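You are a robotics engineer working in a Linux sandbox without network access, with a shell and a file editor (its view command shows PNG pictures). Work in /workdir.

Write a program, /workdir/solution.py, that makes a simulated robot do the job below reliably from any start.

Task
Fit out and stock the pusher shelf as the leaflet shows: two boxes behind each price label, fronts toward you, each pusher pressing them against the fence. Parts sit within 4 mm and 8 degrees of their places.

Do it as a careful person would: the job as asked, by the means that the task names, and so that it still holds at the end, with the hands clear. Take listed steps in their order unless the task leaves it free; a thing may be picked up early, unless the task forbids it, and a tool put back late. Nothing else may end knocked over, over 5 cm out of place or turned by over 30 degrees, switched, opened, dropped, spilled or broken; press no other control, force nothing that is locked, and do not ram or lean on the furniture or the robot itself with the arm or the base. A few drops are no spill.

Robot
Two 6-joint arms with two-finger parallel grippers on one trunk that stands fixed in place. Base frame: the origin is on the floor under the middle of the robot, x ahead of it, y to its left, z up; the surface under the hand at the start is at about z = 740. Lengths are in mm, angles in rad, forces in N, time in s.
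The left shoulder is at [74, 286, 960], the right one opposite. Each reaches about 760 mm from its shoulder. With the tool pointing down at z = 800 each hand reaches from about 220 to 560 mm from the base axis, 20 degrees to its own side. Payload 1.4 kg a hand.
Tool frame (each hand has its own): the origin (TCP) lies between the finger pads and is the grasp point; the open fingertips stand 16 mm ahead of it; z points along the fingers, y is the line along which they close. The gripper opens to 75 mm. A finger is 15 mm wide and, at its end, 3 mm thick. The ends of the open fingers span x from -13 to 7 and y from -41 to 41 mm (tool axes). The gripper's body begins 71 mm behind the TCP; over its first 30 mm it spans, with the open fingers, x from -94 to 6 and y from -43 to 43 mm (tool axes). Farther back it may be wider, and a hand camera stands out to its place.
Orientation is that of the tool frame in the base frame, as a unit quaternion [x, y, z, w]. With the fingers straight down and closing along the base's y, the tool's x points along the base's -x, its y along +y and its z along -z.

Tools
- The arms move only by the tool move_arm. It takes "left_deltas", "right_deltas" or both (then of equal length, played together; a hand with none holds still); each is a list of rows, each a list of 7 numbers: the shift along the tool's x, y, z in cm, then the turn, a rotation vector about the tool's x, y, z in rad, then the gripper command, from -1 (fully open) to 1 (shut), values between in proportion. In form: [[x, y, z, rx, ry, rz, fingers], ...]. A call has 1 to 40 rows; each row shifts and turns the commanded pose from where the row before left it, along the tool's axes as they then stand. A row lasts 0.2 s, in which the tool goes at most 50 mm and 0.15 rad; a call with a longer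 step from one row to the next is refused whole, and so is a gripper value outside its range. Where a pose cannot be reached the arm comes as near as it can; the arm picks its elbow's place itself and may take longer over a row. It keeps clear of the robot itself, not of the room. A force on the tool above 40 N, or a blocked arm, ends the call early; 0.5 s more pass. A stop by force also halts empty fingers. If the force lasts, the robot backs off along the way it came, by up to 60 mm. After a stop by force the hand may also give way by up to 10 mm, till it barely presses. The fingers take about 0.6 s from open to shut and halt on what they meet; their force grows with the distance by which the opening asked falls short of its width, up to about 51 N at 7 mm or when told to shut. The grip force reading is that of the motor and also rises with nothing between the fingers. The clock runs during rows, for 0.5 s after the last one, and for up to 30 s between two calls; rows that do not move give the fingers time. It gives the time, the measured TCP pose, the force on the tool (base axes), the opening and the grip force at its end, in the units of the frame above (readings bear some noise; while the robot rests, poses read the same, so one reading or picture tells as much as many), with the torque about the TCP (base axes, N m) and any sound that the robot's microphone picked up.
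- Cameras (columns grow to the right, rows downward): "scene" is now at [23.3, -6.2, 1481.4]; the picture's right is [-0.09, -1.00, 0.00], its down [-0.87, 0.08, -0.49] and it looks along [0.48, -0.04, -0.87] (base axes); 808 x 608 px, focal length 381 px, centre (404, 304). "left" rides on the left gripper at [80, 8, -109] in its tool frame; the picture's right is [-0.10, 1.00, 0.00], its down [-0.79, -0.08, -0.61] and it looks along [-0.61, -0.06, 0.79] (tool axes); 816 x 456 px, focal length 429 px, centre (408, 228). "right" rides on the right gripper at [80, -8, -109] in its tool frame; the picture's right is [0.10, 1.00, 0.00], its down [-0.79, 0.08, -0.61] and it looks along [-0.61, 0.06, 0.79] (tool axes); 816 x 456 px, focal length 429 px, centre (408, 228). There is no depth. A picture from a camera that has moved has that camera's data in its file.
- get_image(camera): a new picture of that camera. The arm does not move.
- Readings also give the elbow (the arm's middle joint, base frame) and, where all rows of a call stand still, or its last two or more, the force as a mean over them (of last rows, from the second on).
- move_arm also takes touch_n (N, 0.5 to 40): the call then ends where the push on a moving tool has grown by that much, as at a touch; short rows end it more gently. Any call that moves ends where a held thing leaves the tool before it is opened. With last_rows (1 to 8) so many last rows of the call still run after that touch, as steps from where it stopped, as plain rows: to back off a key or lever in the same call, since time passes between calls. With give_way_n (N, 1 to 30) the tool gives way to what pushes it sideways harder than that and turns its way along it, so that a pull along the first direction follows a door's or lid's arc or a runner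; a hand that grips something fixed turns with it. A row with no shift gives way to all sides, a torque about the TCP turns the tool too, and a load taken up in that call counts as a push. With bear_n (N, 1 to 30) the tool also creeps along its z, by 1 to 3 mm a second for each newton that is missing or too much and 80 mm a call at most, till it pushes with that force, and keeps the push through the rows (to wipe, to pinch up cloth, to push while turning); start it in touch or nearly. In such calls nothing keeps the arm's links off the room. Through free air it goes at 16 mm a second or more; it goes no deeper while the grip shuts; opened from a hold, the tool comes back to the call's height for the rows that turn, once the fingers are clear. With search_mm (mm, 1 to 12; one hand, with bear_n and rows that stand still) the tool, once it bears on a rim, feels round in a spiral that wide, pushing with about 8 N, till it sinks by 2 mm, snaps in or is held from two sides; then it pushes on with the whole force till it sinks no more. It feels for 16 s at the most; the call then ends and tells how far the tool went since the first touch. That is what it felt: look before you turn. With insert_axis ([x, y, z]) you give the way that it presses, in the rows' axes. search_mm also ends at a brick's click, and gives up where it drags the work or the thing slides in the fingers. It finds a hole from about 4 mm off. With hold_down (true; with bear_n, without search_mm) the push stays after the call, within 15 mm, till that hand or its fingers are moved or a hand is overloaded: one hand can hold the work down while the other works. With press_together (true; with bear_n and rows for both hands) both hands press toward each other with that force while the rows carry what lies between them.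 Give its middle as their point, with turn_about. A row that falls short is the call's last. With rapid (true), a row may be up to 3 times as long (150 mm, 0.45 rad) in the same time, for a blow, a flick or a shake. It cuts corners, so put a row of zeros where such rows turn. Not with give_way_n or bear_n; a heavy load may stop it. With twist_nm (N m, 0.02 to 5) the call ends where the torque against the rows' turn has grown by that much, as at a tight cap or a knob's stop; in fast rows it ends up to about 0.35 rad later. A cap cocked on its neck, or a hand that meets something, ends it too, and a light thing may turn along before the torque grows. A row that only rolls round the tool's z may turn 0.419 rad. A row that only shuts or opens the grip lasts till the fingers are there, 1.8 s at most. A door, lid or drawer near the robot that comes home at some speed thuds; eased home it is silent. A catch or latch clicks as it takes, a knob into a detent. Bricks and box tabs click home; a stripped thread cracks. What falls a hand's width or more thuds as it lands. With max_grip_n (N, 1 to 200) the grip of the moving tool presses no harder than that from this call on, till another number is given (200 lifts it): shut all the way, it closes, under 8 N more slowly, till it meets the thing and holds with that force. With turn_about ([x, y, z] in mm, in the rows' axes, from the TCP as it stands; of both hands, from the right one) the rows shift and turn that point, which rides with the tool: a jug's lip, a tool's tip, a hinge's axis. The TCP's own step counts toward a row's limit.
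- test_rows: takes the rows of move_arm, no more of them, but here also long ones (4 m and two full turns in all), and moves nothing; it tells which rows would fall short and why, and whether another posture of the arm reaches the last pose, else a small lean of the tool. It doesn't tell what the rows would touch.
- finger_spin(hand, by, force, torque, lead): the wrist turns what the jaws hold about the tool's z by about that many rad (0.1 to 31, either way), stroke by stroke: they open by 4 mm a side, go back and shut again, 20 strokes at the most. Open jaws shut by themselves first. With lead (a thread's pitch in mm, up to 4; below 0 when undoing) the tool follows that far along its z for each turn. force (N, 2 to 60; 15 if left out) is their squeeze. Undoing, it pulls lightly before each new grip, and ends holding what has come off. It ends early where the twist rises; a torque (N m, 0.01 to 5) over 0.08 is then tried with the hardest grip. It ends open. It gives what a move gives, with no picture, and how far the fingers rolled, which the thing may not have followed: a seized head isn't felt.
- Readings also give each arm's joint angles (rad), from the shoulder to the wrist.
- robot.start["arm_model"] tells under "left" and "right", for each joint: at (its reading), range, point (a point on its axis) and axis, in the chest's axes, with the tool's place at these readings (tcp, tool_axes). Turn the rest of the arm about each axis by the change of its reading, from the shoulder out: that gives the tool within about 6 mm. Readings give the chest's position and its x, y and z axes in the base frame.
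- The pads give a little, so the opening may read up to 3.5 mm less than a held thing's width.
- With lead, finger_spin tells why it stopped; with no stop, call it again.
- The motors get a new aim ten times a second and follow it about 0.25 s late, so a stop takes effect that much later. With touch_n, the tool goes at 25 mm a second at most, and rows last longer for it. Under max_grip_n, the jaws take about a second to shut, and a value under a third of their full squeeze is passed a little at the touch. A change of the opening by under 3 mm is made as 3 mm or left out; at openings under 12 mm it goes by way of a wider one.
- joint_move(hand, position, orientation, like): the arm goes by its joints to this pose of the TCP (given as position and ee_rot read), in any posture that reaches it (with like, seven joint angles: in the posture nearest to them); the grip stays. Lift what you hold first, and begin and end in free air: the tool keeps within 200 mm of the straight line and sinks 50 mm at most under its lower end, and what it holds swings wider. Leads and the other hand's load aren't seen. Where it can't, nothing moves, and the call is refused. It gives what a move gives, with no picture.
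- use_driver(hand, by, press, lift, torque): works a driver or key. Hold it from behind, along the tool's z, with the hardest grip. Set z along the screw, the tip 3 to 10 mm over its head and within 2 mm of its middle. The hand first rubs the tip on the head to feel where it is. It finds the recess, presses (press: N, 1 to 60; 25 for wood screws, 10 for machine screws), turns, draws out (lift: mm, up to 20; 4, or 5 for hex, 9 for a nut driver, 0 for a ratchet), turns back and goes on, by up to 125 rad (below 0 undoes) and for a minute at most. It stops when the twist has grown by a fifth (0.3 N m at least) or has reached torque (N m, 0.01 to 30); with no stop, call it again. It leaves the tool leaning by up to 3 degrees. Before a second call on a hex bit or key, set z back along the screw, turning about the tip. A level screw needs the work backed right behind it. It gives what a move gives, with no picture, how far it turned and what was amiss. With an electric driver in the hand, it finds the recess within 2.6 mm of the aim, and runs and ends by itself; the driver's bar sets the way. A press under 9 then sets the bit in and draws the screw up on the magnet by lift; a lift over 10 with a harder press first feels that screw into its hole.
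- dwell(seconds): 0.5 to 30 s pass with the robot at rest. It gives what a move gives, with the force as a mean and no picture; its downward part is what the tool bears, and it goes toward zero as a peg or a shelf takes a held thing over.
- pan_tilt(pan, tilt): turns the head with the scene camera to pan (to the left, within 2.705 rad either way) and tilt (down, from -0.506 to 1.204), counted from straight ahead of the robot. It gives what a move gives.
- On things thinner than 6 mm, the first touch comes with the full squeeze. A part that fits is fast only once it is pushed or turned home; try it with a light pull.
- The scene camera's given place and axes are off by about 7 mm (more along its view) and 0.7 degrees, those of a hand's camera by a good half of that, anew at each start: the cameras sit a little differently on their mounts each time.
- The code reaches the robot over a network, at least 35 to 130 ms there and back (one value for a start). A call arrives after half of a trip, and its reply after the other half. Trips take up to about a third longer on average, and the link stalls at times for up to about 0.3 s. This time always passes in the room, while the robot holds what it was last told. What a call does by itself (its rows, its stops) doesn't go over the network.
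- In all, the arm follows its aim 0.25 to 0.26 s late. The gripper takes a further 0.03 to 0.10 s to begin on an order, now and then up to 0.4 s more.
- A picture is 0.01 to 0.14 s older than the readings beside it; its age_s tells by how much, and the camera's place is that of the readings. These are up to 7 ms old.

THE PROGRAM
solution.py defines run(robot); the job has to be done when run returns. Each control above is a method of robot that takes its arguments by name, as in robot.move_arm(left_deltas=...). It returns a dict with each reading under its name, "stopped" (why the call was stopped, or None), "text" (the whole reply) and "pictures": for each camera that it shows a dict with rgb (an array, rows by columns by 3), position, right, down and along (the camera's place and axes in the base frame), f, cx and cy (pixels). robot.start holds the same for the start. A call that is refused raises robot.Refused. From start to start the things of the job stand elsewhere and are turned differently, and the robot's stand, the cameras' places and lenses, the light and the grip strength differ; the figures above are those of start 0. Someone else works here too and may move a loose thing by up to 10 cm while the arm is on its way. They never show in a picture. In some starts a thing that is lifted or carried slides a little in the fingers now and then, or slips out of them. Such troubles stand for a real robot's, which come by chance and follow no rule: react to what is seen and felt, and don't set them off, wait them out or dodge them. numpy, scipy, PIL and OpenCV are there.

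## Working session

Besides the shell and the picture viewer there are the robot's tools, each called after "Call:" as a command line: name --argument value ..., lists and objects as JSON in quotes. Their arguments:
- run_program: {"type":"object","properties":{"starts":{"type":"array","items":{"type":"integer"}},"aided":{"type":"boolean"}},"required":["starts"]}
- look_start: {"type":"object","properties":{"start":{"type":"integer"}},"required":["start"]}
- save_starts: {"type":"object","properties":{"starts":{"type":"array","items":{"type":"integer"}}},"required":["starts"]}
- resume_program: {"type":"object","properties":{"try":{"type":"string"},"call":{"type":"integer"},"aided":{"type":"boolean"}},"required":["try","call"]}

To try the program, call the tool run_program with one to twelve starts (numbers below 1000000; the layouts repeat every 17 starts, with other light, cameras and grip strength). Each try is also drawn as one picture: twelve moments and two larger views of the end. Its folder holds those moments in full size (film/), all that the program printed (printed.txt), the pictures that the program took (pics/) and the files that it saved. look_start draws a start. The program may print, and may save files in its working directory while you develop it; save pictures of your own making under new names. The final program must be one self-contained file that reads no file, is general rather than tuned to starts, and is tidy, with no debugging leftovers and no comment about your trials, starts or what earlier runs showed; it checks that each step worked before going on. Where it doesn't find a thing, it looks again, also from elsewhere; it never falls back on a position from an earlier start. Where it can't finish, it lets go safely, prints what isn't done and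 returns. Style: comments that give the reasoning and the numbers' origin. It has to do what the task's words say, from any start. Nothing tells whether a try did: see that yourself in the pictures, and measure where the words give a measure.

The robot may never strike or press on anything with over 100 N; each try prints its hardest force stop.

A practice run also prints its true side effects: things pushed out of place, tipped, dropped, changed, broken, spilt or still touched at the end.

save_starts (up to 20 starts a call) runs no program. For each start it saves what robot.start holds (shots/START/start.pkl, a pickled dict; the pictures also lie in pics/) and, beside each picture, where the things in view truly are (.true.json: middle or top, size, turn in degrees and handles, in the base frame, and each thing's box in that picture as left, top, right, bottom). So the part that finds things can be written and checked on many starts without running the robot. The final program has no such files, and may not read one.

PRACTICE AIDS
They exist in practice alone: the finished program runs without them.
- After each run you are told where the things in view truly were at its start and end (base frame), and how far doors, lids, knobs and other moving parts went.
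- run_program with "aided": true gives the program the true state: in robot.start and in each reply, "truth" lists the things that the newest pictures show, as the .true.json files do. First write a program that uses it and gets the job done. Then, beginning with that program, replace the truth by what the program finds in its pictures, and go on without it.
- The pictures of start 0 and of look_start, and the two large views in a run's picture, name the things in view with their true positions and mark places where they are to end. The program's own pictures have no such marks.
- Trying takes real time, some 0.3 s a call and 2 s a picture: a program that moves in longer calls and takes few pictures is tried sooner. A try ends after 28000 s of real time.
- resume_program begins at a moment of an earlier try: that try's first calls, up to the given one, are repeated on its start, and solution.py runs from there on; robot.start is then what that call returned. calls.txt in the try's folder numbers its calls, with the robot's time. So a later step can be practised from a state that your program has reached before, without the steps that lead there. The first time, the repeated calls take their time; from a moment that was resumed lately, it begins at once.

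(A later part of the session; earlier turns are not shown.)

Call:
resume_program --try "046_start172" --call 599 --aided true

```text
start 172: the program ran to its end; ended at 1503 s after 332 calls; force stops 0; side effects: none; picture: runs/066_start172/film.png
truly, at the start (base frame, mm): shelf divider middle [434.0, -164.0, 773.0], turned -87.0 degrees; shelf divider middle [300.0, -256.0, 773.0], turned -102.0 degrees; shelf divider middle [502.0, -287.0, 773.0], turned -92.0 degrees; shelf divider middle [508.0, -402.0, 773.0], turned -114.0 degrees; front fence middle [295.0, 124.0, 763.0], turned -87.0 degrees; rose soap box middle [269.0, 379.0, 781.0], turned -89.0 degrees; rose soap box middle [441.0, 330.0, 781.0], turned -83.0 degrees; tea soap box middle [359.0, 316.0, 781.0], turned -88.0 degrees; tea soap box middle [553.0, 352.0, 781.0], turned -92.0 degrees; plaster box middle [362.0, 482.0, 785.0], turned -91.0 degrees; plaster box middle [485.0, 474.0, 785.0], turned -94.0 degrees; price strip middle [235.0, -26.0, 755.0], turned -89.0 degrees; right pusher middle [406.0, -76.0, 788.0], slid to -0.0 (shut 0.0, open 135.0); left pusher middle [406.0, 150.0, 788.0], slid to -0.0 (shut 0.0, open 135.0); middle pusher middle [406.0, 24.0, 788.0], slid to -0.0 (shut 0.0, open 135.0); leaflet middle [737.0, -17.0, 873.0], turned -89.0 degrees
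truly, at the end (base frame, mm): shelf divider middle [480.0, 213.0, 783.0], turned -90.0 degrees; shelf divider middle [480.0, -113.0, 783.0], turned -90.0 degrees; shelf divider middle [480.0, -39.0, 783.0], turned -90.0 degrees; shelf divider middle [480.0, 87.0, 783.0], turned -90.0 degrees; front fence middle [387.0, 50.0, 773.0], turned -90.0 degrees; rose soap box middle [269.0, 379.0, 781.0], turned -89.0 degrees; rose soap box middle [464.0, 151.0, 803.0], turned -91.0 degrees; tea soap box middle [339.0, 382.0, 781.0], turned -87.0 degrees; tea soap box middle [464.0, 27.0, 803.0], turned -89.0 degrees; plaster box middle [483.0, -75.0, 782.0], turned -91.0 degrees; plaster box middle [485.0, 474.0, 785.0], turned -94.0 degrees; price strip middle [365.0, 50.0, 765.0], turned -90.0 degrees
truly, parts that move: right pusher slides from 0 (shut) to 135 (open) mm: -0 at the start, -0 to 134.9 on the way, 134.6 at the end; left pusher slides from 0 (shut) to 135 (open) mm: -0 at the start, -0 to 135 on the way, 134.5 at the end; middle pusher slides from 0 (shut) to 135 (open) mm: -0 at the start, -0 to 135 on the way, 134.5 at the end
knocked rose [('rose', 57, 101, 0), ('tea', 5, -25, 0), ('plaster', 5, -129, 0)]
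knocked tea [('rose', 57, 101, 0), ('tea', 57, -23, 0), ('plaster', 5, -129, 0)]
knocked plaster [('rose', 57, 101, 0), ('tea', 57, -23, 0), ('plaster', 75, -126, 90)]
raised plaster [('rose', 57, 101, 0), ('tea', 57, -23, 0), ('plaster', 77, -128, 90)]
raised plaster [('rose', 57, 101, 0), ('tea', 57, -23, 0), ('plaster', 74, -125, 90)]
raised plaster [('rose', 57, 101, 0), ('tea', 57, -23, 0), ('plaster', 53, -126, 90)]
raised plaster [('rose', 57, 101, 0), ('tea', 57, -23, 0), ('plaster', 64, -124, 90)]
raised plaster [('rose', 57, 101, 0), ('tea', 57, -23, 0), ('plaster', 77, -128, 90)]
raised plaster [('rose', 57, 101, 0), ('tea', 57, -23, 0), ('plaster', 78, -124, 90)]
front plaster box: no clear way for the hand
raised plaster [('rose', 57, 101, 0), ('tea', 57, -23, 0), ('plaster', 78, -123, 90)]
raised plaster [('rose', 57, 101, 0), ('tea', 57, -23, 0), ('plaster', 71, -128, 90)]
raised plaster [('rose', 57, 101, 0), ('tea', 57, -23, 0), ('plaster', 76, -124, 90)]
raised plaster [('rose', 57, 101, 0), ('tea', 57, -23, 0), ('plaster', 66, -125, 90)]
raised plaster [('rose', 57, 101, 0), ('tea', 57, -23, 0), ('plaster', 76, -125, 90)]
Not done: front plaster box, back tea box, back plaster box, back rose box, release the rose pusher, release the tea pusher, release the plaster pusher
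real 311 cpu 94 calls 330
```

```bash
cd /workdir && ls runs/066_start172 | head -30 && grep -v "look\|bias\|rss" runs/066_start172/log.txt | cut -c1-220 | head -120
```

```text
calls.txt
fault.txt
film
film.png
log.txt
looks.pkl
o0006.jpg
o0011.jpg
o0014.jpg
o0018.jpg
o0022.jpg
o0025.jpg
o0032.jpg
o0037.jpg
o0043.jpg
o0047.jpg
o0050.jpg
o0053.jpg
o0056.jpg
o0060.jpg
o0063.jpg
o0067.jpg
o0076.jpg
o0080.jpg
o0089.jpg
o0093.jpg
o0102.jpg
o0107.jpg
o0123.jpg
o0127.jpg
[6 879]    or rose 0.58
[6 879]    or tea 0.58
[6 879]    or plaster 0.5
[6 879]    upright rose 0.64 0.14 77.2
[6 879]    upright tea 0.65 0.31 47.48
[6 879]    upright plaster 0.64 0.32 54.66
[6 879] shelf [396.8  59.1 740.    0.   -0.    0.4] [406.  50. 740.   0.   0.   0.]
[6 879] survey: pushers [np.float64(134.5), np.float64(134.5), np.float64(134.5)] missing []
[10 889]    fingers 0.69
[16 907]    RESTING 0.9
[20 914]    RESTING 0.8
[29 939]    RESTING 0.6
[31 940]    fingers 0.76
[39 955]    RESTING 0.8
[45 970]    RESTING 1.0
[53 988]    upright rose 0.63 0.09 78.11
[53 988]    upright tea 0.64 0.31 47.94
[53 988]    upright plaster 0.67 0.33 54.57
[53 988] survey: pushers [np.float64(134.5), np.float64(134.5), np.float64(134.5)] missing []
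[58 995]    RESTING 0.5
[63 1000] STEP knock rose
[76 1026]    upright rose 0.33 0.45 65.91
[76 1026]    upright tea 0.62 0.31 48.26
[76 1026]    upright plaster 0.67 0.32 54.56
[76 1026]   OFF rose front rose box true-est [-0.7 50.1 -0.5] dyaw -1.2 tilt 0 (est 0)
[76 1026] survey: pushers [np.float64(134.5), np.float64(134.5), np.float64(134.5)] missing []
[76 1026] STEP knock tea
[89 1049]    upright rose 0.38 0.4 65.82
[89 1049]    upright tea 0.24 0.38 62.66
[89 1049]    upright plaster 0.66 0.29 80.84
[89 1049]   OFF rose front rose box true-est [-0.9 49.1  0. ] dyaw -1.1 tilt 0 (est 1)
[89 1049]   OFF tea front tea box true-est [-1.2 51.5 -1. ] dyaw 0.2 tilt 0 (est 1)
[89 1049] survey: pushers [np.float64(134.5), np.float64(134.5), np.float64(134.5)] missing []
[89 1049] STEP knock plaster
[102 1079]    upright rose 0.47 0.43 65.74
[102 1079]    upright tea 0.18 0.38 64.56
[102 1079]    upright plaster 0.37 0.71 75.7
[102 1079] TILTED {'name': 'plaster box', 'centre': [482.0, -76.0, 782.0], 'size': [66.0, 40.0, 90.0], 'yaw': -90.0, 'tilt': 90, 'foot_top_z': [762.0, 802.0]}
[102 1079]   OFF rose front rose box true-est [-1.5 47.8  1.2] dyaw -1.2 tilt 0 (est 2)
[102 1079]   OFF tea front tea box true-est [-0.6 54.1 -3.1] dyaw 0.2 tilt 0 (est 3)
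[102 1079] survey: pushers [np.float64(134.5), np.float64(134.5), np.float64(134.5)] missing []
[102 1079] STEP front plaster box
[102 1079] stroke left [473.3 -66.4 762.    0.    0.  -89.7] [ -3.9 -22.5  62.3 169.7  14.8 177.3] [  0.  -67.2 -28. ]
[105 1087]    RESTING 0.5
[118 1109]    RESTING 0.8
[123 1115]    upright rose 0.52 0.41 65.74
[123 1115]    upright tea 0.2 0.37 64.4
[123 1115]    upright plaster 0.49 0.71 78.5
[123 1115] TILTED {'name': 'plaster box', 'centre': [484.0, -78.0, 782.0], 'size': [66.0, 40.0, 90.0], 'yaw': -90.0, 'tilt': 90, 'foot_top_z': [762.0, 802.0]}
[123 1115]   OFF rose front rose box true-est [-1.8 47.4  1.7] dyaw -1.2 tilt 0 (est 3)
[123 1115]   OFF tea front tea box true-est [-0.2 54.5 -3.5] dyaw 0.2 tilt 0 (est 4)
[123 1115] survey: pushers [np.float64(134.5), np.float64(134.5), np.float64(134.5)] missing []
[123 1115] STEP front plaster box
[123 1115] stroke right [476.1 -67.8 762.    0.    0.  -88.6] [   3.9  -22.5   62.3 -169.7   14.8    2.7] [  0.   -69.98 -28.  ]
[142 1150]    upright rose 0.52 0.44 65.66
[142 1150]    upright tea 0.18 0.37 62.85
[142 1150]    upright plaster 0.5 0.74 75.16
[142 1150] TILTED {'name': 'plaster box', 'centre': [481.0, -75.0, 782.0], 'size': [66.0, 40.0, 90.0], 'yaw': -88.0, 'tilt': 90, 'foot_top_z': [762.0, 802.0]}
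[142 1150]   OFF rose front rose box true-est [-2.  47.4  2.1] dyaw -1.2 tilt 0 (est 3)
[142 1150]   OFF tea front tea box true-est [-0.1 54.6 -3.5] dyaw 0.2 tilt 0 (est 4)
[142 1150] survey: pushers [np.float64(134.5), np.float64(134.5), np.float64(134.5)] missing []
[142 1150] STEP front plaster box
[142 1150] stroke left [472.8 -65.9 762.    0.    0.  -88.9] [ -3.9 -22.5  62.3 169.7  14.8 177.3] [  0.   -66.66 -28.  ]
[161 1185]    upright rose 0.51 0.44 65.73
[161 1185]    upright tea 0.18 0.41 62.83
[161 1185]    upright plaster 0.48 0.69 54.6
[161 1185] TILTED {'name': 'plaster box', 'centre': [460.0, -76.0, 782.0], 'size': [66.0, 40.0, 90.0], 'yaw': -86.0, 'tilt': 90, 'foot_top_z': [762.0, 802.0]}
[161 1185]   OFF rose front rose box true-est [-2.1 47.4  2.4] dyaw -1.3 tilt 0 (est 3)
[161 1185]   OFF tea front tea box true-est [ 0.  54.5 -3.3] dyaw 0.2 tilt 0 (est 4)
[161 1185] survey: pushers [np.float64(134.5), np.float64(134.5), np.float64(134.5)] missing []
[161 1185] STEP front plaster box
[161 1185] stroke right [452.2 -67.4 762.    0.    0.  -86.5] [   3.9  -22.5   62.3 -169.7   14.8    2.7] [  0.   -46.09 -28.  ]
[173 1214]    RESTING 0.5
[178 1221]    upright rose 0.52 0.4 65.78
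[178 1221]    upright tea 0.17 0.37 63.1
[178 1221]    upright plaster 0.44 0.77 65.6
[178 1221] TILTED {'name': 'plaster box', 'centre': [471.0, -74.0, 782.0], 'size': [66.0, 40.0, 90.0], 'yaw': -91.0, 'tilt': 90, 'foot_top_z': [762.0, 802.0]}
[178 1221]   OFF rose front rose box true-est [-2.1 47.4  2.7] dyaw -1.3 tilt 0 (est 3)
[178 1221]   OFF tea front tea box true-est [ 0.1 53.9 -2.5] dyaw 0.1 tilt 0 (est 3)
[178 1221] survey: pushers [np.float64(134.5), np.float64(134.5), np.float64(134.5)] missing []
[178 1221] STEP front plaster box
[178 1221] stroke left [463.2 -65.  762.    0.    0.  -90.6] [ -3.9 -22.5  62.3 169.7  14.8 177.3] [  0.   -57.08 -28.  ]
[181 1229]    RESTING 0.5
[194 1251]    RESTING 0.9
[199 1257]    upright rose 0.49 0.43 65.78
[199 1257]    upright tea 0.17 0.4 64.51
[199 1257]    upright plaster 0.46 0.72 78.07
[199 1257] TILTED {'name': 'plaster box', 'centre': [484.0, -78.0, 782.0], 'size': [66.0, 40.0, 90.0], 'yaw': -90.0, 'tilt': 90, 'foot_top_z': [762.0, 802.0]}
[199 1257]   OFF rose front rose box true-est [-2.3 47.4  3. ] dyaw -1.3 tilt 0 (est 3)
[199 1257]   OFF tea front tea box true-est [ 0.2 54.1 -2.7] dyaw 0.1 tilt 0 (est 3)
[199 1257] survey: pushers [np.float64(134.5), np.float64(134.5), np.float64(134.5)] missing []
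[199 1257] STEP front plaster box
[199 1257] stroke right [475.7 -67.9 762.    0.    0.  -87.8] [   3.9  -22.5   62.3 -169.7   14.8    2.7] [  0.   -69.52 -28.  ]
[202 1266]    RESTING 0.9
[219 1292]    upright rose 0.49 0.38 65.76
[219 1292]    upright tea 0.17 0.35 64.48
[219 1292]    upright plaster 0.53 0.78 79.11
[219 1292] TILTED {'name': 'plaster box', 'centre': [485.0, -74.0, 782.0], 'size': [66.0, 40.0, 90.0], 'yaw': -90.0, 'tilt': 90, 'foot_top_z': [762.0, 802.0]}
[219 1292]   OFF rose front rose box true-est [-2.2 47.4  3.3] dyaw -1.3 tilt 0 (est 3)
[219 1292]   OFF tea front tea box true-est [ 0.1 54.4 -2.9] dyaw 0.2 tilt 0 (est 4)
[219 1292] survey: pushers [np.float64(134.5), np.float64(134.5), np.float64(134.5)] missing []
[219 1292] STEP front plaster box
[219 1292] stroke right [476.7 -64.6 762.    0.    0.  -89.9] [   3.9  -22.5   62.3 -169.7   14.8    2.7] [  0.  -70.6 -28. ]
[222 1301]    RESTING 1.2
[238 1329]    upright rose 0.48 0.41 65.63
[238 1329]    upright tea 0.18 0.37 62.93
[238 1329]    upright plaster 0.51 0.75 77.47
[238 1329] TILTED {'name': 'plaster box', 'centre': [483.0, -74.0, 782.0], 'size': [66.0, 40.0, 90.0], 'yaw': -90.0, 'tilt': 90, 'foot_top_z': [762.0, 802.0]}
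[238 1329]   OFF rose front rose box true-est [-2.3 47.4  3.6] dyaw -1.4 tilt 0 (est 4)
[238 1329]   OFF tea front tea box true-est [-0.1 54.4 -2.8] dyaw 0.2 tilt 0 (est 4)
[238 1329] survey: pushers [np.float64(134.5), np.float64(134.5), np.float64(134.5)] missing []
[238 1329] STEP front plaster box
[238 1329] stroke right [475.1 -65.1 762.    0.    0.  -90.1] [   3.9  -22.5   62.3 -169.7   14.8    2.7] [  0.   -68.96 -28.  ]
[241 1338]    RESTING 0.7
[258 1365]    upright rose 0.49 0.38 65.79
[258 1365]    upright tea 0.17 0.37 64.77
[258 1365]    upright plaster 0.53 0.78 79.07
[258 1365] TILTED {'name': 'plaster box', 'centre': [485.0, -73.0, 782.0], 'size': [66.0, 40.0, 90.0], 'yaw': -90.0, 'tilt': 90, 'foot_top_z': [762.0, 802.0]}
[258 1365]   OFF rose front rose box true-est [-2.3 47.4  3.9] dyaw -1.4 tilt 0 (est 4)
[258 1365]   OFF tea front tea box true-est [-0.  54.3 -2.7] dyaw 0.2 tilt 0 (est 3)
```

View /workdir/runs/066_start172/film.png

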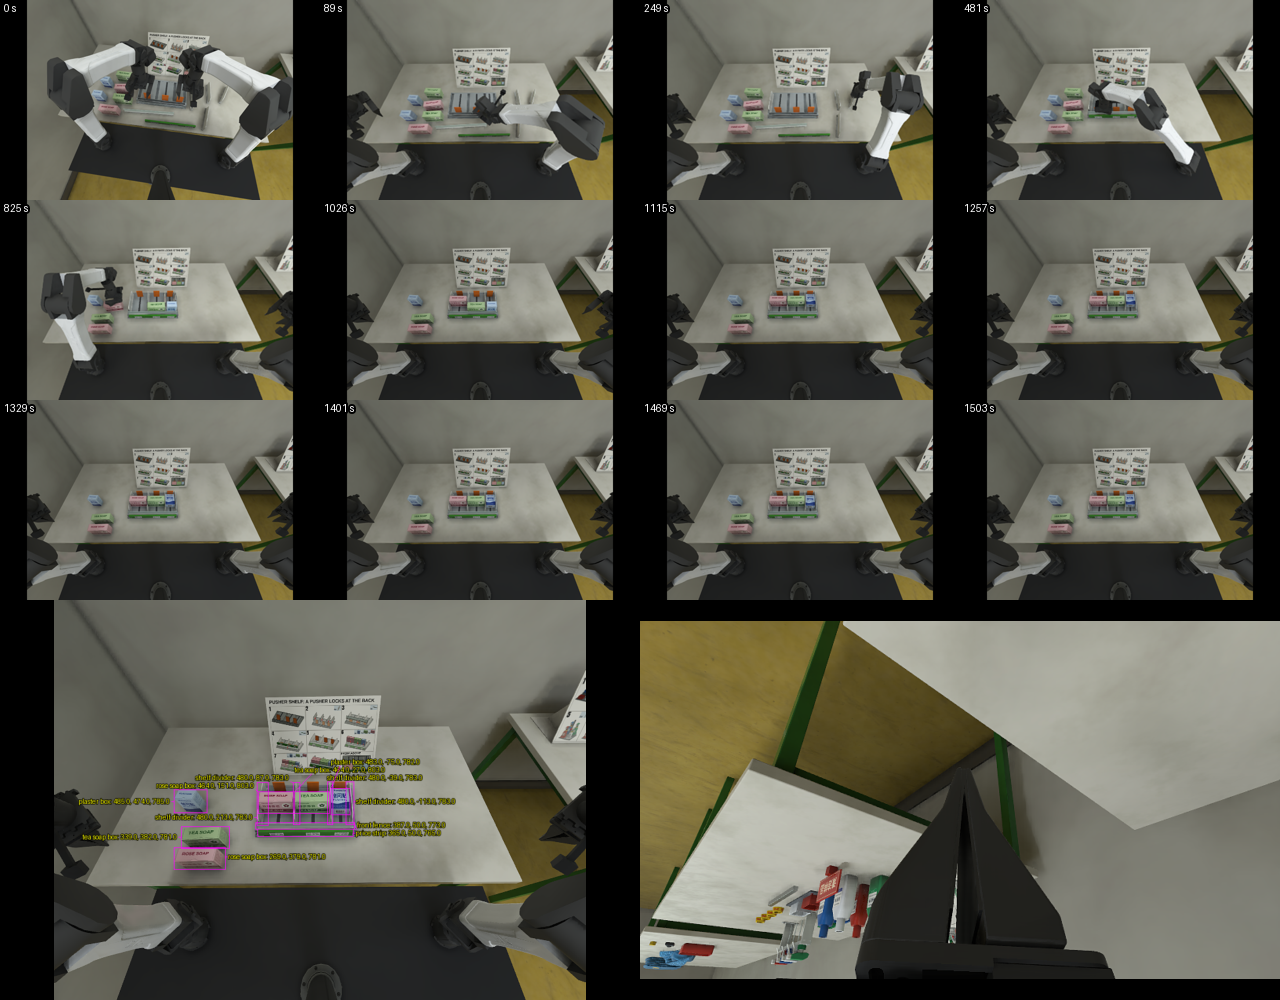

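```bash
cd /workdir && cat src/b_shapes.py && grep -n "def hand_solids" -A28 src/*.py | cut -c1-170 && grep -n "def check_upright" -B2 -A32 src/f_finding.py
```

```text
# ------------------------------------------------------------------ shapes

def block(x, y, z):
    return np.array(list(itertools.product(x, y, z)), float)


def across(outline, y):
    """Prism from an outline in x and z."""
    return np.array([(x, side, z) for x, z in outline for side in y], float)


class Shape:
    """A union of convex solids, each given by its corners. Faces of one tint that lie flush
    show no edge between them."""

    def __init__(self, solids, tints=None):
        planes, first, edges, tint, count = [], [], [], [], 0
        for k, corners in enumerate(solids):
            faces = ConvexHull(corners).equations
            faces = faces[np.unique(faces.round(4) + 0.0, axis=0, return_index=True)[1]]
            on = (np.abs(corners @ faces[:, :3].T + faces[:, 3]) < 1e-3).astype(int)
            edges += list(np.argwhere(np.triu(on @ on.T >= 2, 1)) + count)
            first.append(len(planes))
            planes += list(faces)
            tint += [tints[k] if tints else 0] * len(faces)
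            count += len(corners)
        self.solids, self.corners = solids, np.vstack(solids)
        self.planes, self.first, self.edges, self.tint = map(np.array, (planes, first, edges, tint))
        spans = np.abs(np.diff(self.corners[self.edges], axis=1)[:, 0])
        self.lengthwise = spans[:, 0] > 0.9 * np.linalg.norm(spans, axis=1)
        self.owner = np.searchsorted(self.first, np.arange(len(planes)), "right") - 1
        self.low, self.high = self.corners.min(0), self.corners.max(0)

    def hit(self, origin, rays):
        """How far along each ray the shape is met (inf: not at all), and on which face."""
        depth, face = np.full(len(rays), np.inf), np.zeros(len(rays), int)
        a, b = ((bound - origin) / (rays + 1e-12) for bound in (self.low - 1, self.high + 1))
        near = np.nonzero(np.minimum(a, b).max(1) < np.maximum(a, b).min(1))[0]
        if len(near):
            slope = rays[near] @ self.planes[:, :3].T + 1e-12
            reach = -(self.planes[:, :3] @ origin + self.planes[:, 3]) / slope
            inward = np.where(slope < 0, reach, -np.inf)
            enter = np.maximum.reduceat(inward, self.first, 1)
            leave = np.minimum.reduceat(np.where(slope > 0, reach, np.inf), self.first, 1)
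            enter[(enter > leave) | (enter < 0)] = np.inf
            depth[near] = enter.min(1)
            face[near] = np.where(self.owner == enter.argmin(1)[:, None], inward, -np.inf).argmax(1)
        return depth, face


# The kit's measures come from fitting these shapes to close pictures from all sides.
# Shelf axes: x away from the robot, y to the left, the origin on the table.
FLOOR, DECK = 10.0, 22.0                        # heights of the slots' floor and of the lanes
POCKET_X, POCKET_YS = 74, (163, 37, -89, -163)
FENCE_X, RIB_X = -19.2, -41.15
FENCE_FACE = FENCE_X + 1.8                      # where the boxes' fronts end up
LANES = {"rose": 100, "tea": -26, "plaster": -126}   # as the price labels read from the left
PUSHER_X, PUSHER_LOCK = -7.65, 134.5            # its plate at rest, and its way to the lock


def shelf_shape():
    wide, high = (-179.2, 179.2), (FLOOR, DECK)
    solids = [block((-48, 166.7), wide, (0, FLOOR)),
              block((RIB_X - 1, RIB_X + 1), (-160, 160), (FLOOR, 26.8))]
    solids += [block(x, wide, high) for x in ((-31.2, -26.4), (-12, -9.1), (156.7, 166.7))]
    solids += [block((-26.4, -12), (170.6 * s, 179.2 * s), high) for s in (-1, 1)]
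    rims = [wide[1]] + [y + 9.4 * s for y in POCKET_YS for s in (1, -1)] + [wide[0]]
    solids += [block((-9.1, 156.7), rims[k:k + 2], high) for k in range(0, 10, 2)]
    tracks = [block((-7, 153.7), (y - 5.9, y + 5.9), (DECK - 1, DECK + 0.05)) for y in LANES.values()]
    return Shape(solids + tracks, [0] * len(solids) + [1] * 3)


def pusher_shape():
    angles = (np.arange(8) + 0.5) * np.pi / 4
    spring = across(np.c_[15.45 + 12.1 * np.cos(angles), 39.5 + 12.1 * np.sin(angles)], (-10, 10))
    return Shape([block((-2.35, 2.35), (-21.4, 21.4), (23, 93.7)),
                  block((2.35, 31.35), (-15.9, 15.9), (23, 26.8)), spring], [0, 0, 1])


def slab(length, thickness, z):
    return block((-length / 2, length / 2), (-thickness / 2, thickness / 2), z)


# Loose things stand on z = 0 with their length along x; a printed front faces their -y.
SHAPES = {
    "shelf": shelf_shape(),
    "pusher": pusher_shape(),
    "leaflet": Shape([np.array([(x, y + back, z) for x in (-211, 211) for back in (0, 1)
                                for y, z in ((-84.4, 1), (66, 263))], float)]),
    "divider": Shape([slab(163, 16, (0, 12)),
                      across([(-80, 12), (80, 12), (80, 50), (66, 66), (-66, 66), (-80, 50)],
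                             (-1.45, 1.45))]),
    "fence": Shape([slab(340, 12, (0, 12)), slab(340, 3.6, (12, 46))]),
    "strip": Shape([slab(328, 10.8, (0, 30))]),
    "rose": Shape([slab(118, 42, (0, 82))]),
    "tea": Shape([slab(118, 42, (0, 82))]),
    "plaster": Shape([slab(66, 40, (0, 90))]),
    # What has fallen flat lies with its foot toward its -y.
    "fallen strip": Shape([slab(328, 30, (0, 10.8))]),
    "fallen rose": Shape([slab(118, 82, (0, 42))]),
    "fallen tea": Shape([slab(118, 82, (0, 42))]),
    "fallen plaster": Shape([slab(66, 90, (0, 40))]),
}
# The fence lies on its foot's shoulder and its top edge, 7 degrees past the level.
SHAPES["fallen fence"] = Shape([put(shift(z=6.7) @ turn(0, -97 * DEG) @ shift(z=-6), solid)
                                for solid in SHAPES["fence"].solids])
# Its pose if it has tipped off the shelf's front: the top edge on the table, the shoulder on the rib.
HOOKED = standing(-34.1, 0, np.pi / 2, 29.2) @ turn(0, -47 * DEG)

# How things go in: the height of the rim above their seat, the height below which an end is surely
# in (the soft arm's readings sink up to 6 mm into what they press on), 1 if the ends go inside the
# rim and -1 if over it, and the pitch (degrees) that keeps one end above the rim as the other enters.
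SEATS = {"divider": (12, 6.5, 1, 5.5), "fence": (12, 6.5, 1, 2.8), "strip": (17, 7.5, -1, 3.2),
         "rose": (54, 48.5, 1, 8), "tea": (54, 48.5, 1, 8), "plaster": (54, 48.5, 1, 13)}

# Sections of a finger from the tip up: z, x range, y range outward from the pad's tip.
FINGER = [(14.8, (-5.6, 6.5), (0, 2.8)), (-12.1, (-29.3, 6.6), (0.8, 7.5)),
          (-48, (-52, 6.8), (1.9, 22.3)), (-63, (-92, 6.8), (2.3, 22.5))]


def stocked_travel(lane):
    """How far back two boxes that stand against the fence hold their pusher."""
    return FENCE_FACE + 4 * SHAPES[lane].high[1] - SHAPES["pusher"].low[0] - PUSHER_X


def lying_in(lane):
    """The pose in the shelf of a box that lies on its back, with its lid against the locked pusher."""
    x = PUSHER_X + PUSHER_LOCK + SHAPES["pusher"].low[0] - SHAPES[lane].high[2] / 2
    return standing(x, LANES[lane], -np.pi / 2, DECK)


def finger_solids(opening):
    solids = []
    for s in (-1, 1):
        rings = [block(x, s * (opening / 2 + np.array(y)), [z]) for z, x, y in FINGER]
        solids += [np.vstack(rings[k:k + 2]) for k in range(3)]
    return solids


def hand_solids(opening):
    """Fingers, their slides, the gripper's body, its motor and the camera on its stick."""
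    half = opening / 2 + 23
    return finger_solids(opening) + [
        block((-94, 7), (-half, half), (-72, -54)), block((-94, 6), (-43, 43), (-101, -71)),
        block((-78, -10), (-34, 34), (-170, -101)), block((-10, 75), (-14, 14), (-128, -112)),
        block((68, 108), (-24, 24), (-140, -98))]


class Thing:
    """A shape at a pose T. C is the covariance of a twist in its own axes; None: it is fixed."""

    def __init__(self, kind, T, C=None, shape=None):
        self.kind, self.T, self.C, self.shape = kind, T, C, shape or SHAPES[kind]
        self.item = kind.removeprefix("fallen ")                # what it is, however it lies
        self.home = None                        # the step that has put it in its place
        self.inspected = False                  # whether a hand's camera has confirmed place and front

    def become(self, kind, T):
        self.kind, self.shape, self.T = kind, SHAPES[kind], T

    @property
    def on_shelf(self):
        return self.T[2, 3] > TABLE + FLOOR / 2
src/b_shapes.py:142:def hand_solids(opening):
src/b_shapes.py-143-    """Fingers, their slides, the gripper's body, its motor and the camera on its stick."""
src/b_shapes.py-144-    half = opening / 2 + 23
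src/b_shapes.py-145-    return finger_solids(opening) + [
src/b_shapes.py-146-        block((-94, 7), (-half, half), (-72, -54)), block((-94, 6), (-43, 43), (-101, -71)),
src/b_shapes.py-147-        block((-78, -10), (-34, 34), (-170, -101)), block((-10, 75), (-14, 14), (-128, -112)),
src/b_shapes.py-148-        block((68, 108), (-24, 24), (-140, -98))]
src/b_shapes.py-149-
src/b_shapes.py-150-
src/b_shapes.py-151-class Thing:
src/b_shapes.py-152-    """A shape at a pose T. C is the covariance of a twist in its own axes; None: it is fixed."""
src/b_shapes.py-153-
src/b_shapes.py-154-    def __init__(self, kind, T, C=None, shape=None):
src/b_shapes.py-155-        self.kind, self.T, self.C, self.shape = kind, T, C, shape or SHAPES[kind]
src/b_shapes.py-156-        self.item = kind.removeprefix("fallen ")                # what it is, however it lies
src/b_shapes.py-157-        self.home = None                        # the step that has put it in its place
src/b_shapes.py-158-        self.inspected = False                  # whether a hand's camera has confirmed place and front
src/b_shapes.py-159-
src/b_shapes.py-160-    def become(self, kind, T):
src/b_shapes.py-161-        self.kind, self.shape, self.T = kind, SHAPES[kind], T
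src/b_shapes.py-162-
src/b_shapes.py-163-    @property
src/b_shapes.py-164-    def on_shelf(self):
src/b_shapes.py-165-        return self.T[2, 3] > TABLE + FLOOR / 2
331-                view.found[part] = match, count
332-
333:    def check_upright(self, finder, box):
334-        """A box that is alone in its lane has room to be knocked on its back. It then rates about 0.6
335-        as lying there; a standing one rates up to 0.42."""
336-        others, kind = [t for t in self.things if t is not box], "fallen " + box.kind
337-        taken = finder.view.hidden | finder.view.cover(solids_of(t for t in others if t.item in LANES), 1)
338-        poses = self.shelf.T @ lying_in(box.kind) @ shift(y=-np.arange(36))
339-        flat = Thing(kind, poses[finder.edge_share(kind, poses, taken).argmax()])
340-        lying, upright = (finder.rate(t, others, taken) for t in (flat, Thing(box.kind, box.T)))
341-        note("   upright", box.kind, upright, lying, (inv(self.shelf.T) @ flat.T)[0, 3])
342-        if lying > max(upright, 0.48):
343-            box.become(kind, flat.T)
344-            box.home, box.inspected = None, True
345-
346-    def check_front(self, view, thing):
347-        """Turn a thing's pose round if its print shows it to be wrong. Returns what `facing` does."""
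348-        sign = facing(view, thing, self.things)
349-        if sign < 0:
350-            thing.T = thing.T @ turn(2, np.pi)
351-        return sign
352-
353-    def survey(self, finder):
354-        """Bring everything up to date from a picture of the head camera."""
355-        earlier, self.parts = [t for t in self.parts if not t.on_shelf], [t for t in self.parts if t.on_shelf]
356-        for lane, pusher in self.pushers.items():
357-            travel = finder.pusher_travel(lane, self.pusher_at(lane, 0))
358-            if travel is not None:
359-                pusher.T = self.pusher_at(lane, PUSHER_LOCK if travel > PUSHER_LOCK - 8 else travel * (travel > 8))
360-            self.close_up(lane)
361-        self.find_missing(finder, earlier)
362-        self.refine(finder.view, self.things)
363-        for lane in LANES:
364-            boxes = [t for t in self.parts if t.on_shelf and t.kind == lane]
365-            if len(boxes) == 1:
```

```bash
cd /workdir && cat src/d_arm.py && sed -n 296,380p src/g_job.py
```

```text
# ------------------------------------------------------------------ the arms

class Trouble(Exception):
    """A step went wrong in a way that a fresh look and another try may mend."""


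def check(condition, trouble):
    if not condition:
        raise Trouble(trouble)


class Arm:
    """One arm, steered by its true poses. Its errors are learnt with a Kalman filter: the seat of
    its base (6 numbers), joint offsets (6), sag per torque (6) and the camera's seat (6)."""

    SAG = np.array([0, 0.06, 0.12, 1.0, 1.0, 0]) * DEG          # usual values, per N m
    SCATTER = spread(0.5, 0.15)                                 # what the model leaves unexplained
    DRIFT = np.diag(np.r_[[0.4] * 3, np.zeros(6), [0.1 * DEG] * 3, np.zeros(12)] ** 2)   # with each swing

    def __init__(self, robot, name):
        self.robot, self.name, self.side = robot, name, SIDE[name]
        self.held, self.grip, self.likeness = None, None, None  # a thing, its pose in the tool, its looks
        self.gripped, self.release = 0.0, 0.0                   # the openings that hold it and let it go
        self.swung = False                                      # whether it hangs loosely in the fingers
        self.load = 0.0                                         # kg
        self.mishaps = collections.Counter()                    # per grip, so that retries vary
        self.strain = np.zeros(6)                               # by how much moves have fallen short
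        self.forget()
        self.take(robot.start)
        self.fingers = -1.0
        self.mount = inv(self.read) @ View(robot.start["pictures"][name]).given

    def forget(self):
        """Start from the errors that the robot's description leads one to expect."""
        self.calibrated = False
        self.x = np.r_[np.zeros(12), self.SAG, np.zeros(6)]
        self.P = np.diag(np.r_[[12] * 3, [0.7 * DEG] * 3, np.array([1, 1, 1, 3, 3, 3]) * DEG,
                               0.7 * self.SAG + 1e-5, 3, 3, 5, [0.3 * DEG] * 3] ** 2)

    def take(self, reply):
        """Note the readings. The joint angles tell the tool's turn more finely than ee_rot."""
        angles = np.delete(reply[self.name + "_joint angles"], 2)
        self.read = pose(reply[self.name + "_position"], links(self.side, angles)[3][:3, :3])
        self.q = solve_joints(self.side, self.read)
        self.opening = reply[self.name + "_gripper_width"]
        self.stopped = reply["stopped"]

    def base(self, x):
        seat = shift(60, 300 * self.side, 900)
        return seat @ twist(x[:6]) @ inv(seat)

    def joint_errors(self, q, x):
        return x[6:12] + x[12:18] * gravity_torques(self.side, q, self.load)

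    def true_links(self, q, x=None):
        x = self.x if x is None else x
        return [self.base(x) @ T for T in links(self.side, q + self.joint_errors(q, x))]

    @property
    def T(self):
        """The tool's true pose."""
        return self.true_links(self.q)[3]

    @property
    def camera_seat(self):
        return self.mount @ twist(self.x[18:])

    def joints_for(self, T):
        """The readings at which the tool is truly at T."""
        q = solve_joints(self.side, inv(self.base(self.x)) @ T)
        return q - self.joint_errors(q - self.x[6:12], self.x)

    def room(self, T):
        return joint_room(self.joints_for(T))

    def solids(self):
        """Rough hulls of the whole arm, for masking it in pictures."""
        *joints, tool = self.true_links(self.q)
        ball = block(*[(-48, 48)] * 3)
        balls = [put(T, ball) for T in joints + [tool @ shift(*-TCP)]]
        return ([np.vstack(balls[k:k + 2]) for k in range(3)]
                + [put(tool, s) for s in hand_solids(self.opening)])

    # ---- learning

    def place(self, view, doubt=0):
        """Give a hand picture the pose and covariance that follow from what is known of the arm."""
        def camera(x):
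            return self.true_links(q, x)[3] @ self.mount @ twist(x[18:])

        q = solve_joints(self.side, view.given @ inv(self.mount))
        view.T, view.P = camera(self.x), self.P + doubt * self.DRIFT
        view.slopes = np.array([untwist(inv(view.T) @ camera(self.x + d)) for d in 1e-5 * np.eye(24)]).T * 1e5
        view.C = view.slopes @ view.P @ view.slopes.T + self.SCATTER
        view.expected = view.T, view.C

    def look(self):
        view = View(self.robot.get_image(camera=self.name)["pictures"][self.name])
        self.place(view)
        tool = view.T @ inv(self.camera_seat)
        view.hidden = view.cover([put(tool, s) for s in hand_solids(self.opening)[:8]], 4)
        return view

    def learn(self, view):
        """Take over what a fit against the shelf has told about the camera's pose."""
        T0, C0 = view.expected
        gain = view.P @ view.slopes.T @ np.linalg.inv(C0)
        self.x = self.x + gain @ untwist(inv(T0) @ view.T)
        self.P = view.P - gain @ (C0 - view.C) @ gain.T

    def find_fingers(self):
        """Learn the camera's seat from the fingers' outline."""
        view = self.look()
        view.hidden[:] = False
        view.hidden[335:] = True                # below this row the slides join the outline
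        # The fingers are the darkest thing in sight; clipping the rest removes its edges.
        view.T = self.camera_seat
        inside = view.cover(finger_solids(self.opening)) & ~view.hidden
        view.image = np.minimum(view.image, 1.7 * np.percentile(view.image[inside], 60))
        fingers = Thing("fingers", pose(), shape=Shape(finger_solids(self.opening)))
        T0, view.C = view.T, self.P[18:, 18:].copy()
        C0 = view.C
        for widths in ((20, 14, 10, 7, 5, 3), (2, 1.2, 0.7)):
            # Wide rounds only bring the outline near; the covariance must not hold them back.
            view.C = C0 * (25 if widths[0] > 2 else 1)
            match = fit(view, [fingers], [fingers], widths, outline_only=True)[0][0]
        if match > 0.45:
            C = view.C + spread(0.2, 0.05)
            gain = self.P[:, 18:] @ np.linalg.inv(C0)
            self.x = self.x + gain @ untwist(inv(T0) @ view.T)
            self.P = self.P - gain @ (C0 - C) @ gain.T
        note("   fingers", match)

    def hold(self, thing, grip, release):
        """Note that the fingers hold a thing at this pose in the tool, and how it looks there."""
        self.held, self.grip, self.release, self.gripped, self.swung = thing, grip, release, self.opening, False
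        self.likeness = Likeness(self.look(), self.camera_seat, thing.shape, grip, self.opening)
        note("   bias", "opening", self.opening)

    def check_grip(self, view):
        """Follow a slide of the held thing, if it is larger than the scatter of what is seen."""
        likeness, seen = self.likeness.follow(view)
        corners = self.held.shape.corners
        moved = np.linalg.norm(put(seen, corners) - put(self.grip, corners), axis=1).max()
        note("   slide", tw(seen @ inv(self.likeness.grip))[[0, 2, 4]], moved, likeness)
        if likeness > 0.3 and moved > (1.5 if self.held.kind in LANES else 0.035 * corners.max()):
            self.grip = seen
        self.swung |= likeness < 0.3 or abs(self.turned()) > 12 * DEG
        self.held.T = self.T @ self.grip

    def turned(self):
        """The angle by which the held thing has turned between the pads."""
        return untwist(self.grip @ inv(self.likeness.grip))[4]

    def tool_for(self, T):
        """The tool's pose that leaves the held thing at T. One that hangs loosely turns back by
        itself as it is set down."""
        return T @ inv(turn(1, -self.turned() * self.swung) @ self.grip)

    # ---- moving

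    def rows_through(self, readings, step):
        """Rows that lead from the first reading through the others, at most `step` mm each."""
        rows, (at, *readings) = [], readings
        for T in readings:
            v = untwist(inv(at) @ T)
            n = int(max(np.linalg.norm(v[:3]) / step, np.linalg.norm(v[3:]) / 0.14)) + 1
            for k in range(n):
                along = twist(v * k / n)[:3, :3].T @ v[:3]
                rows.append([*(along / n / 10), *(v[3:] / n), self.fingers])
            at = T
        return rows

    def play(self, rows, **options):
        rows = [[float(number) for number in row] for row in rows]
        for k in range(0, len(rows), 40):
            self.take(self.robot.move_arm(**{self.name + "_deltas": rows[k:k + 40]}, **options))
            if thing := self.held:
                thing.T = self.T @ self.grip
                if self.opening < 0.5 * self.gripped:
                    self.held, self.load = None, 0.0
                    thing.T = standing(*thing.T[:2, 3], yaw_of(thing.T))
                    thing.home, thing.inspected = None, False
                    raise Trouble(f"the {thing.kind} has slipped out of the fingers")
            if self.stopped:
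                break
        return self.stopped

    def still(self, count=1):
        return [[0, 0, 0, 0, 0, 0, self.fingers]] * count

    def move(self, *poses, step=30, **options):
        """Straight moves through true poses. Returns why it stopped early, or None."""
        q = self.joints_for(np.array(poses))
        check(joint_room(q).min() > -0.02, "the way leads out of reach")
        readings = [self.read, *links(self.side, q)[3]]
        stopped = self.play(self.rows_through(readings, step), **options)
        self.strain = np.zeros(6) if stopped else self.strain + untwist(inv(self.read) @ readings[-1])
        return stopped

    def relax(self):
        """Take back what the moves since the last `settle` have fallen short by, so that the tool
        no longer presses on what stopped it."""
        self.play(self.rows_through([self.read, self.read @ twist(-self.strain)], 10))
        self.strain = np.zeros(6)

    def swing(self, *courses):
        """Move through series of postures; with a load more slowly. The arm trails its aim by a
        quarter of a second, so it waits two rows at each corner lest it cut it."""
        readings, most = [self.read], np.array([42, 0.125]) * (0.6 if self.held else 1)     # mm and rad a row
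        self.P = self.P + self.DRIFT
        for postures in courses:
            T = links(self.side, postures)[3]
            steps = np.linalg.norm(np.reshape([untwist(d) for d in inv(T[:-1]) @ T[1:]], (-1, 2, 3)), axis=2)
            rows = np.r_[0, (steps / most).max(1).cumsum()]
            marks = np.r_[np.linspace(0, rows[-1], int(rows[-1]) + 2)[1:], rows[-1], rows[-1]]
            readings += list(links(self.side, np.transpose([np.interp(marks, rows, q) for q in postures.T]))[3])
        return self.play(self.rows_through(readings[:-2], 49)) or self.rest()

    def rest(self):
        """Wait until the tool stands still: after a swing the joints may still be catching up."""
        for _ in range(6):
            before = self.read
            if self.play(self.still()) or np.abs(self.read - before).max() < 0.5:
                break
            note("   RESTING", np.abs(self.read - before).max())
        return self.stopped

    def miss(self, T):
        """How far the tool is from T: mm and degrees."""
        v = untwist(inv(self.T) @ T)
        return np.linalg.norm(v[:3]), np.linalg.norm(v[3:]) / DEG

    def settle(self, T, mm=0.7, degrees=0.3, tries=4):
        """Friction leaves the tool short of its command; add the rest until it is there."""
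        for _ in range(tries):
            if np.all(np.less(self.miss(T), (mm, degrees))) or self.move(T):
                break
        self.strain = np.zeros(6)

    def open_to(self, width, **options):
        self.fingers = float(np.clip(1 - width / 37.5, -1, 1))
        return self.play(self.still(2), **options)
        strays = [0]                            # by how much the joints' friction bends the way down
        for along in [-5] * 4 + [-8] * 6:
            aside = asides[gaussian_filter(odds, 3).argmax()] - np.mean(strays)
            self.glide(arm, at(along, aside, rim + 4), step=12)
            arm.settle(at(along, aside, rim + 4), 0.6, 0.2, 2)
            self.glide(arm, at(along, aside, min(rim - 15, -1)), step=5)
            note("peck", along, aside, entry.ends().ravel())
            if entry.entered()[0]:
                break
            odds[np.abs(asides - entry.ends()[0, 1]) < 1.1] *= 0.2
            strays.append(entry.ends()[0, 1] - aside)
            arm.relax()
        check(entry.entered()[0], f"the {kind} did not find its way in")
        # The end stays pressed down meanwhile, or it climbs the wall that it is pushed against.
        # If it stops short of where the seat should end, it may only have stuck.
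        along, aside, _ = entry.ends()[0]
        for _ in range(2):
            aim = max(along, 0) + 10
            self.glide(arm, at(aim, aside, min(rim - 12, 2)), step=4)
            note("slid", entry.ends().ravel())
            along = entry.ends()[0, 0]
            if 0.25 < along < aim - 5:
                break
        check(along < aim - 5, f"the {kind} did not meet the end of its seat")
        along += 2
        self.glide(arm, at(along, aside, -2, True), step=2)
        note("down", entry.ends().ravel())
        # If the other end has caught on the rim, work it in: along, to and fro sideways, and down.
        for _ in range(2):
            if entry.ends()[:, 2].max() > 3.5:
                self.glide(arm, *(at(along, aside, -3, True, yaw) for yaw in (1.5, -1.5, 0)), step=2)
                note("pushed", entry.ends().ravel())
        # With one end in a slot it can't fall over, and a look tells more about the other end than
        # the readings do. The strip would fall off its rib, so it has to be in with both.
        _, asides, ups = entry.ends().T
        trailing = ups[1] < rim if entry.inward > 0 else entry.entered()[1] and abs(asides.mean()) < 4.5
        check(entry.entered()[0] and trailing, f"the {kind} did not go down")

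    def watch(self, arm):
        """Look at the held thing, and tell whether the picture fits the shelf. To make up for a wide
        swing, the hand would have to lean onto its neighbours."""
        view = self.sight(arm)
        check(not arm.swung, f"the {arm.held.kind} has swung round in the fingers")
        return view.match > MATCHED

    def lower_box(self, arm, stop):
        """Lower a box between two dividers, which leave it 5 mm: one end first, then over to that
        side, level, and back to the middle. A box that catches turns in the fingers or bends the
        wrist back, neither of which the readings show, so the camera watches."""
        entry, kind, off = Entry(arm, stop.T), arm.held.kind, 0
        at, rim = entry.at, entry.rim
        for _ in range(4):
            # Any higher, the trailing end could get over the top of the next lane's box.
            self.creep(arm, at(off - 8, 0, rim + 6))
            self.creep(arm, at(off - 8, 0, rim - 12))
            fitted = self.watch(arm)
            note("peck", off - 8, 0, entry.ends().ravel())
            if entry.entered()[0]:
                self.creep(arm, at(off + 3, 0, rim - 11), 2)
                self.creep(arm, at(off + 3, 0, rim - 15, True), 2)
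                bent = fitted > self.watch(arm)
                note("levelled", entry.ends().ravel(), bent)
                if entry.entered().all() and not bent:
                    break
            off += 5 if entry.entered()[0] else -5
            arm.relax()
            self.glide(arm, shift(z=12) @ arm.T)
        else:
            raise Trouble(f"the {kind} box did not find its way in")
        self.creep(arm, at(off, 0, 10, True), 2)
        # Low down the arm reaches farther.
        T, relief = stop.ends @ inv(arm.grip), Relief(self.world.solids(without=arm.held))
        free = (arm.room(shift(z=10) @ T) > 0.05) & (relief.gap(T, hand_points(round(arm.opening))) > 0)
        if free.any():
            entry.seat = stop.ends[free.argmax()]
            self.glide(arm, at(off, 0, 9, True), step=6)
        arm.settle(at(off, 0, 7, True), 1, 0.5, 2)
        self.glide(arm, at(off, 0, -5, True), step=4)
        self.watch(arm)
        note("down", entry.ends().ravel())
        check(entry.ends()[:, 2].max() < 8, f"the {kind} box did not go all the way down")

    def plan(self, things, goals):
        """The cheapest first carry toward a goal for any of these things: its planner, hand, grip and stop; or None."""
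        world, least, best = self.world, np.inf, None
```

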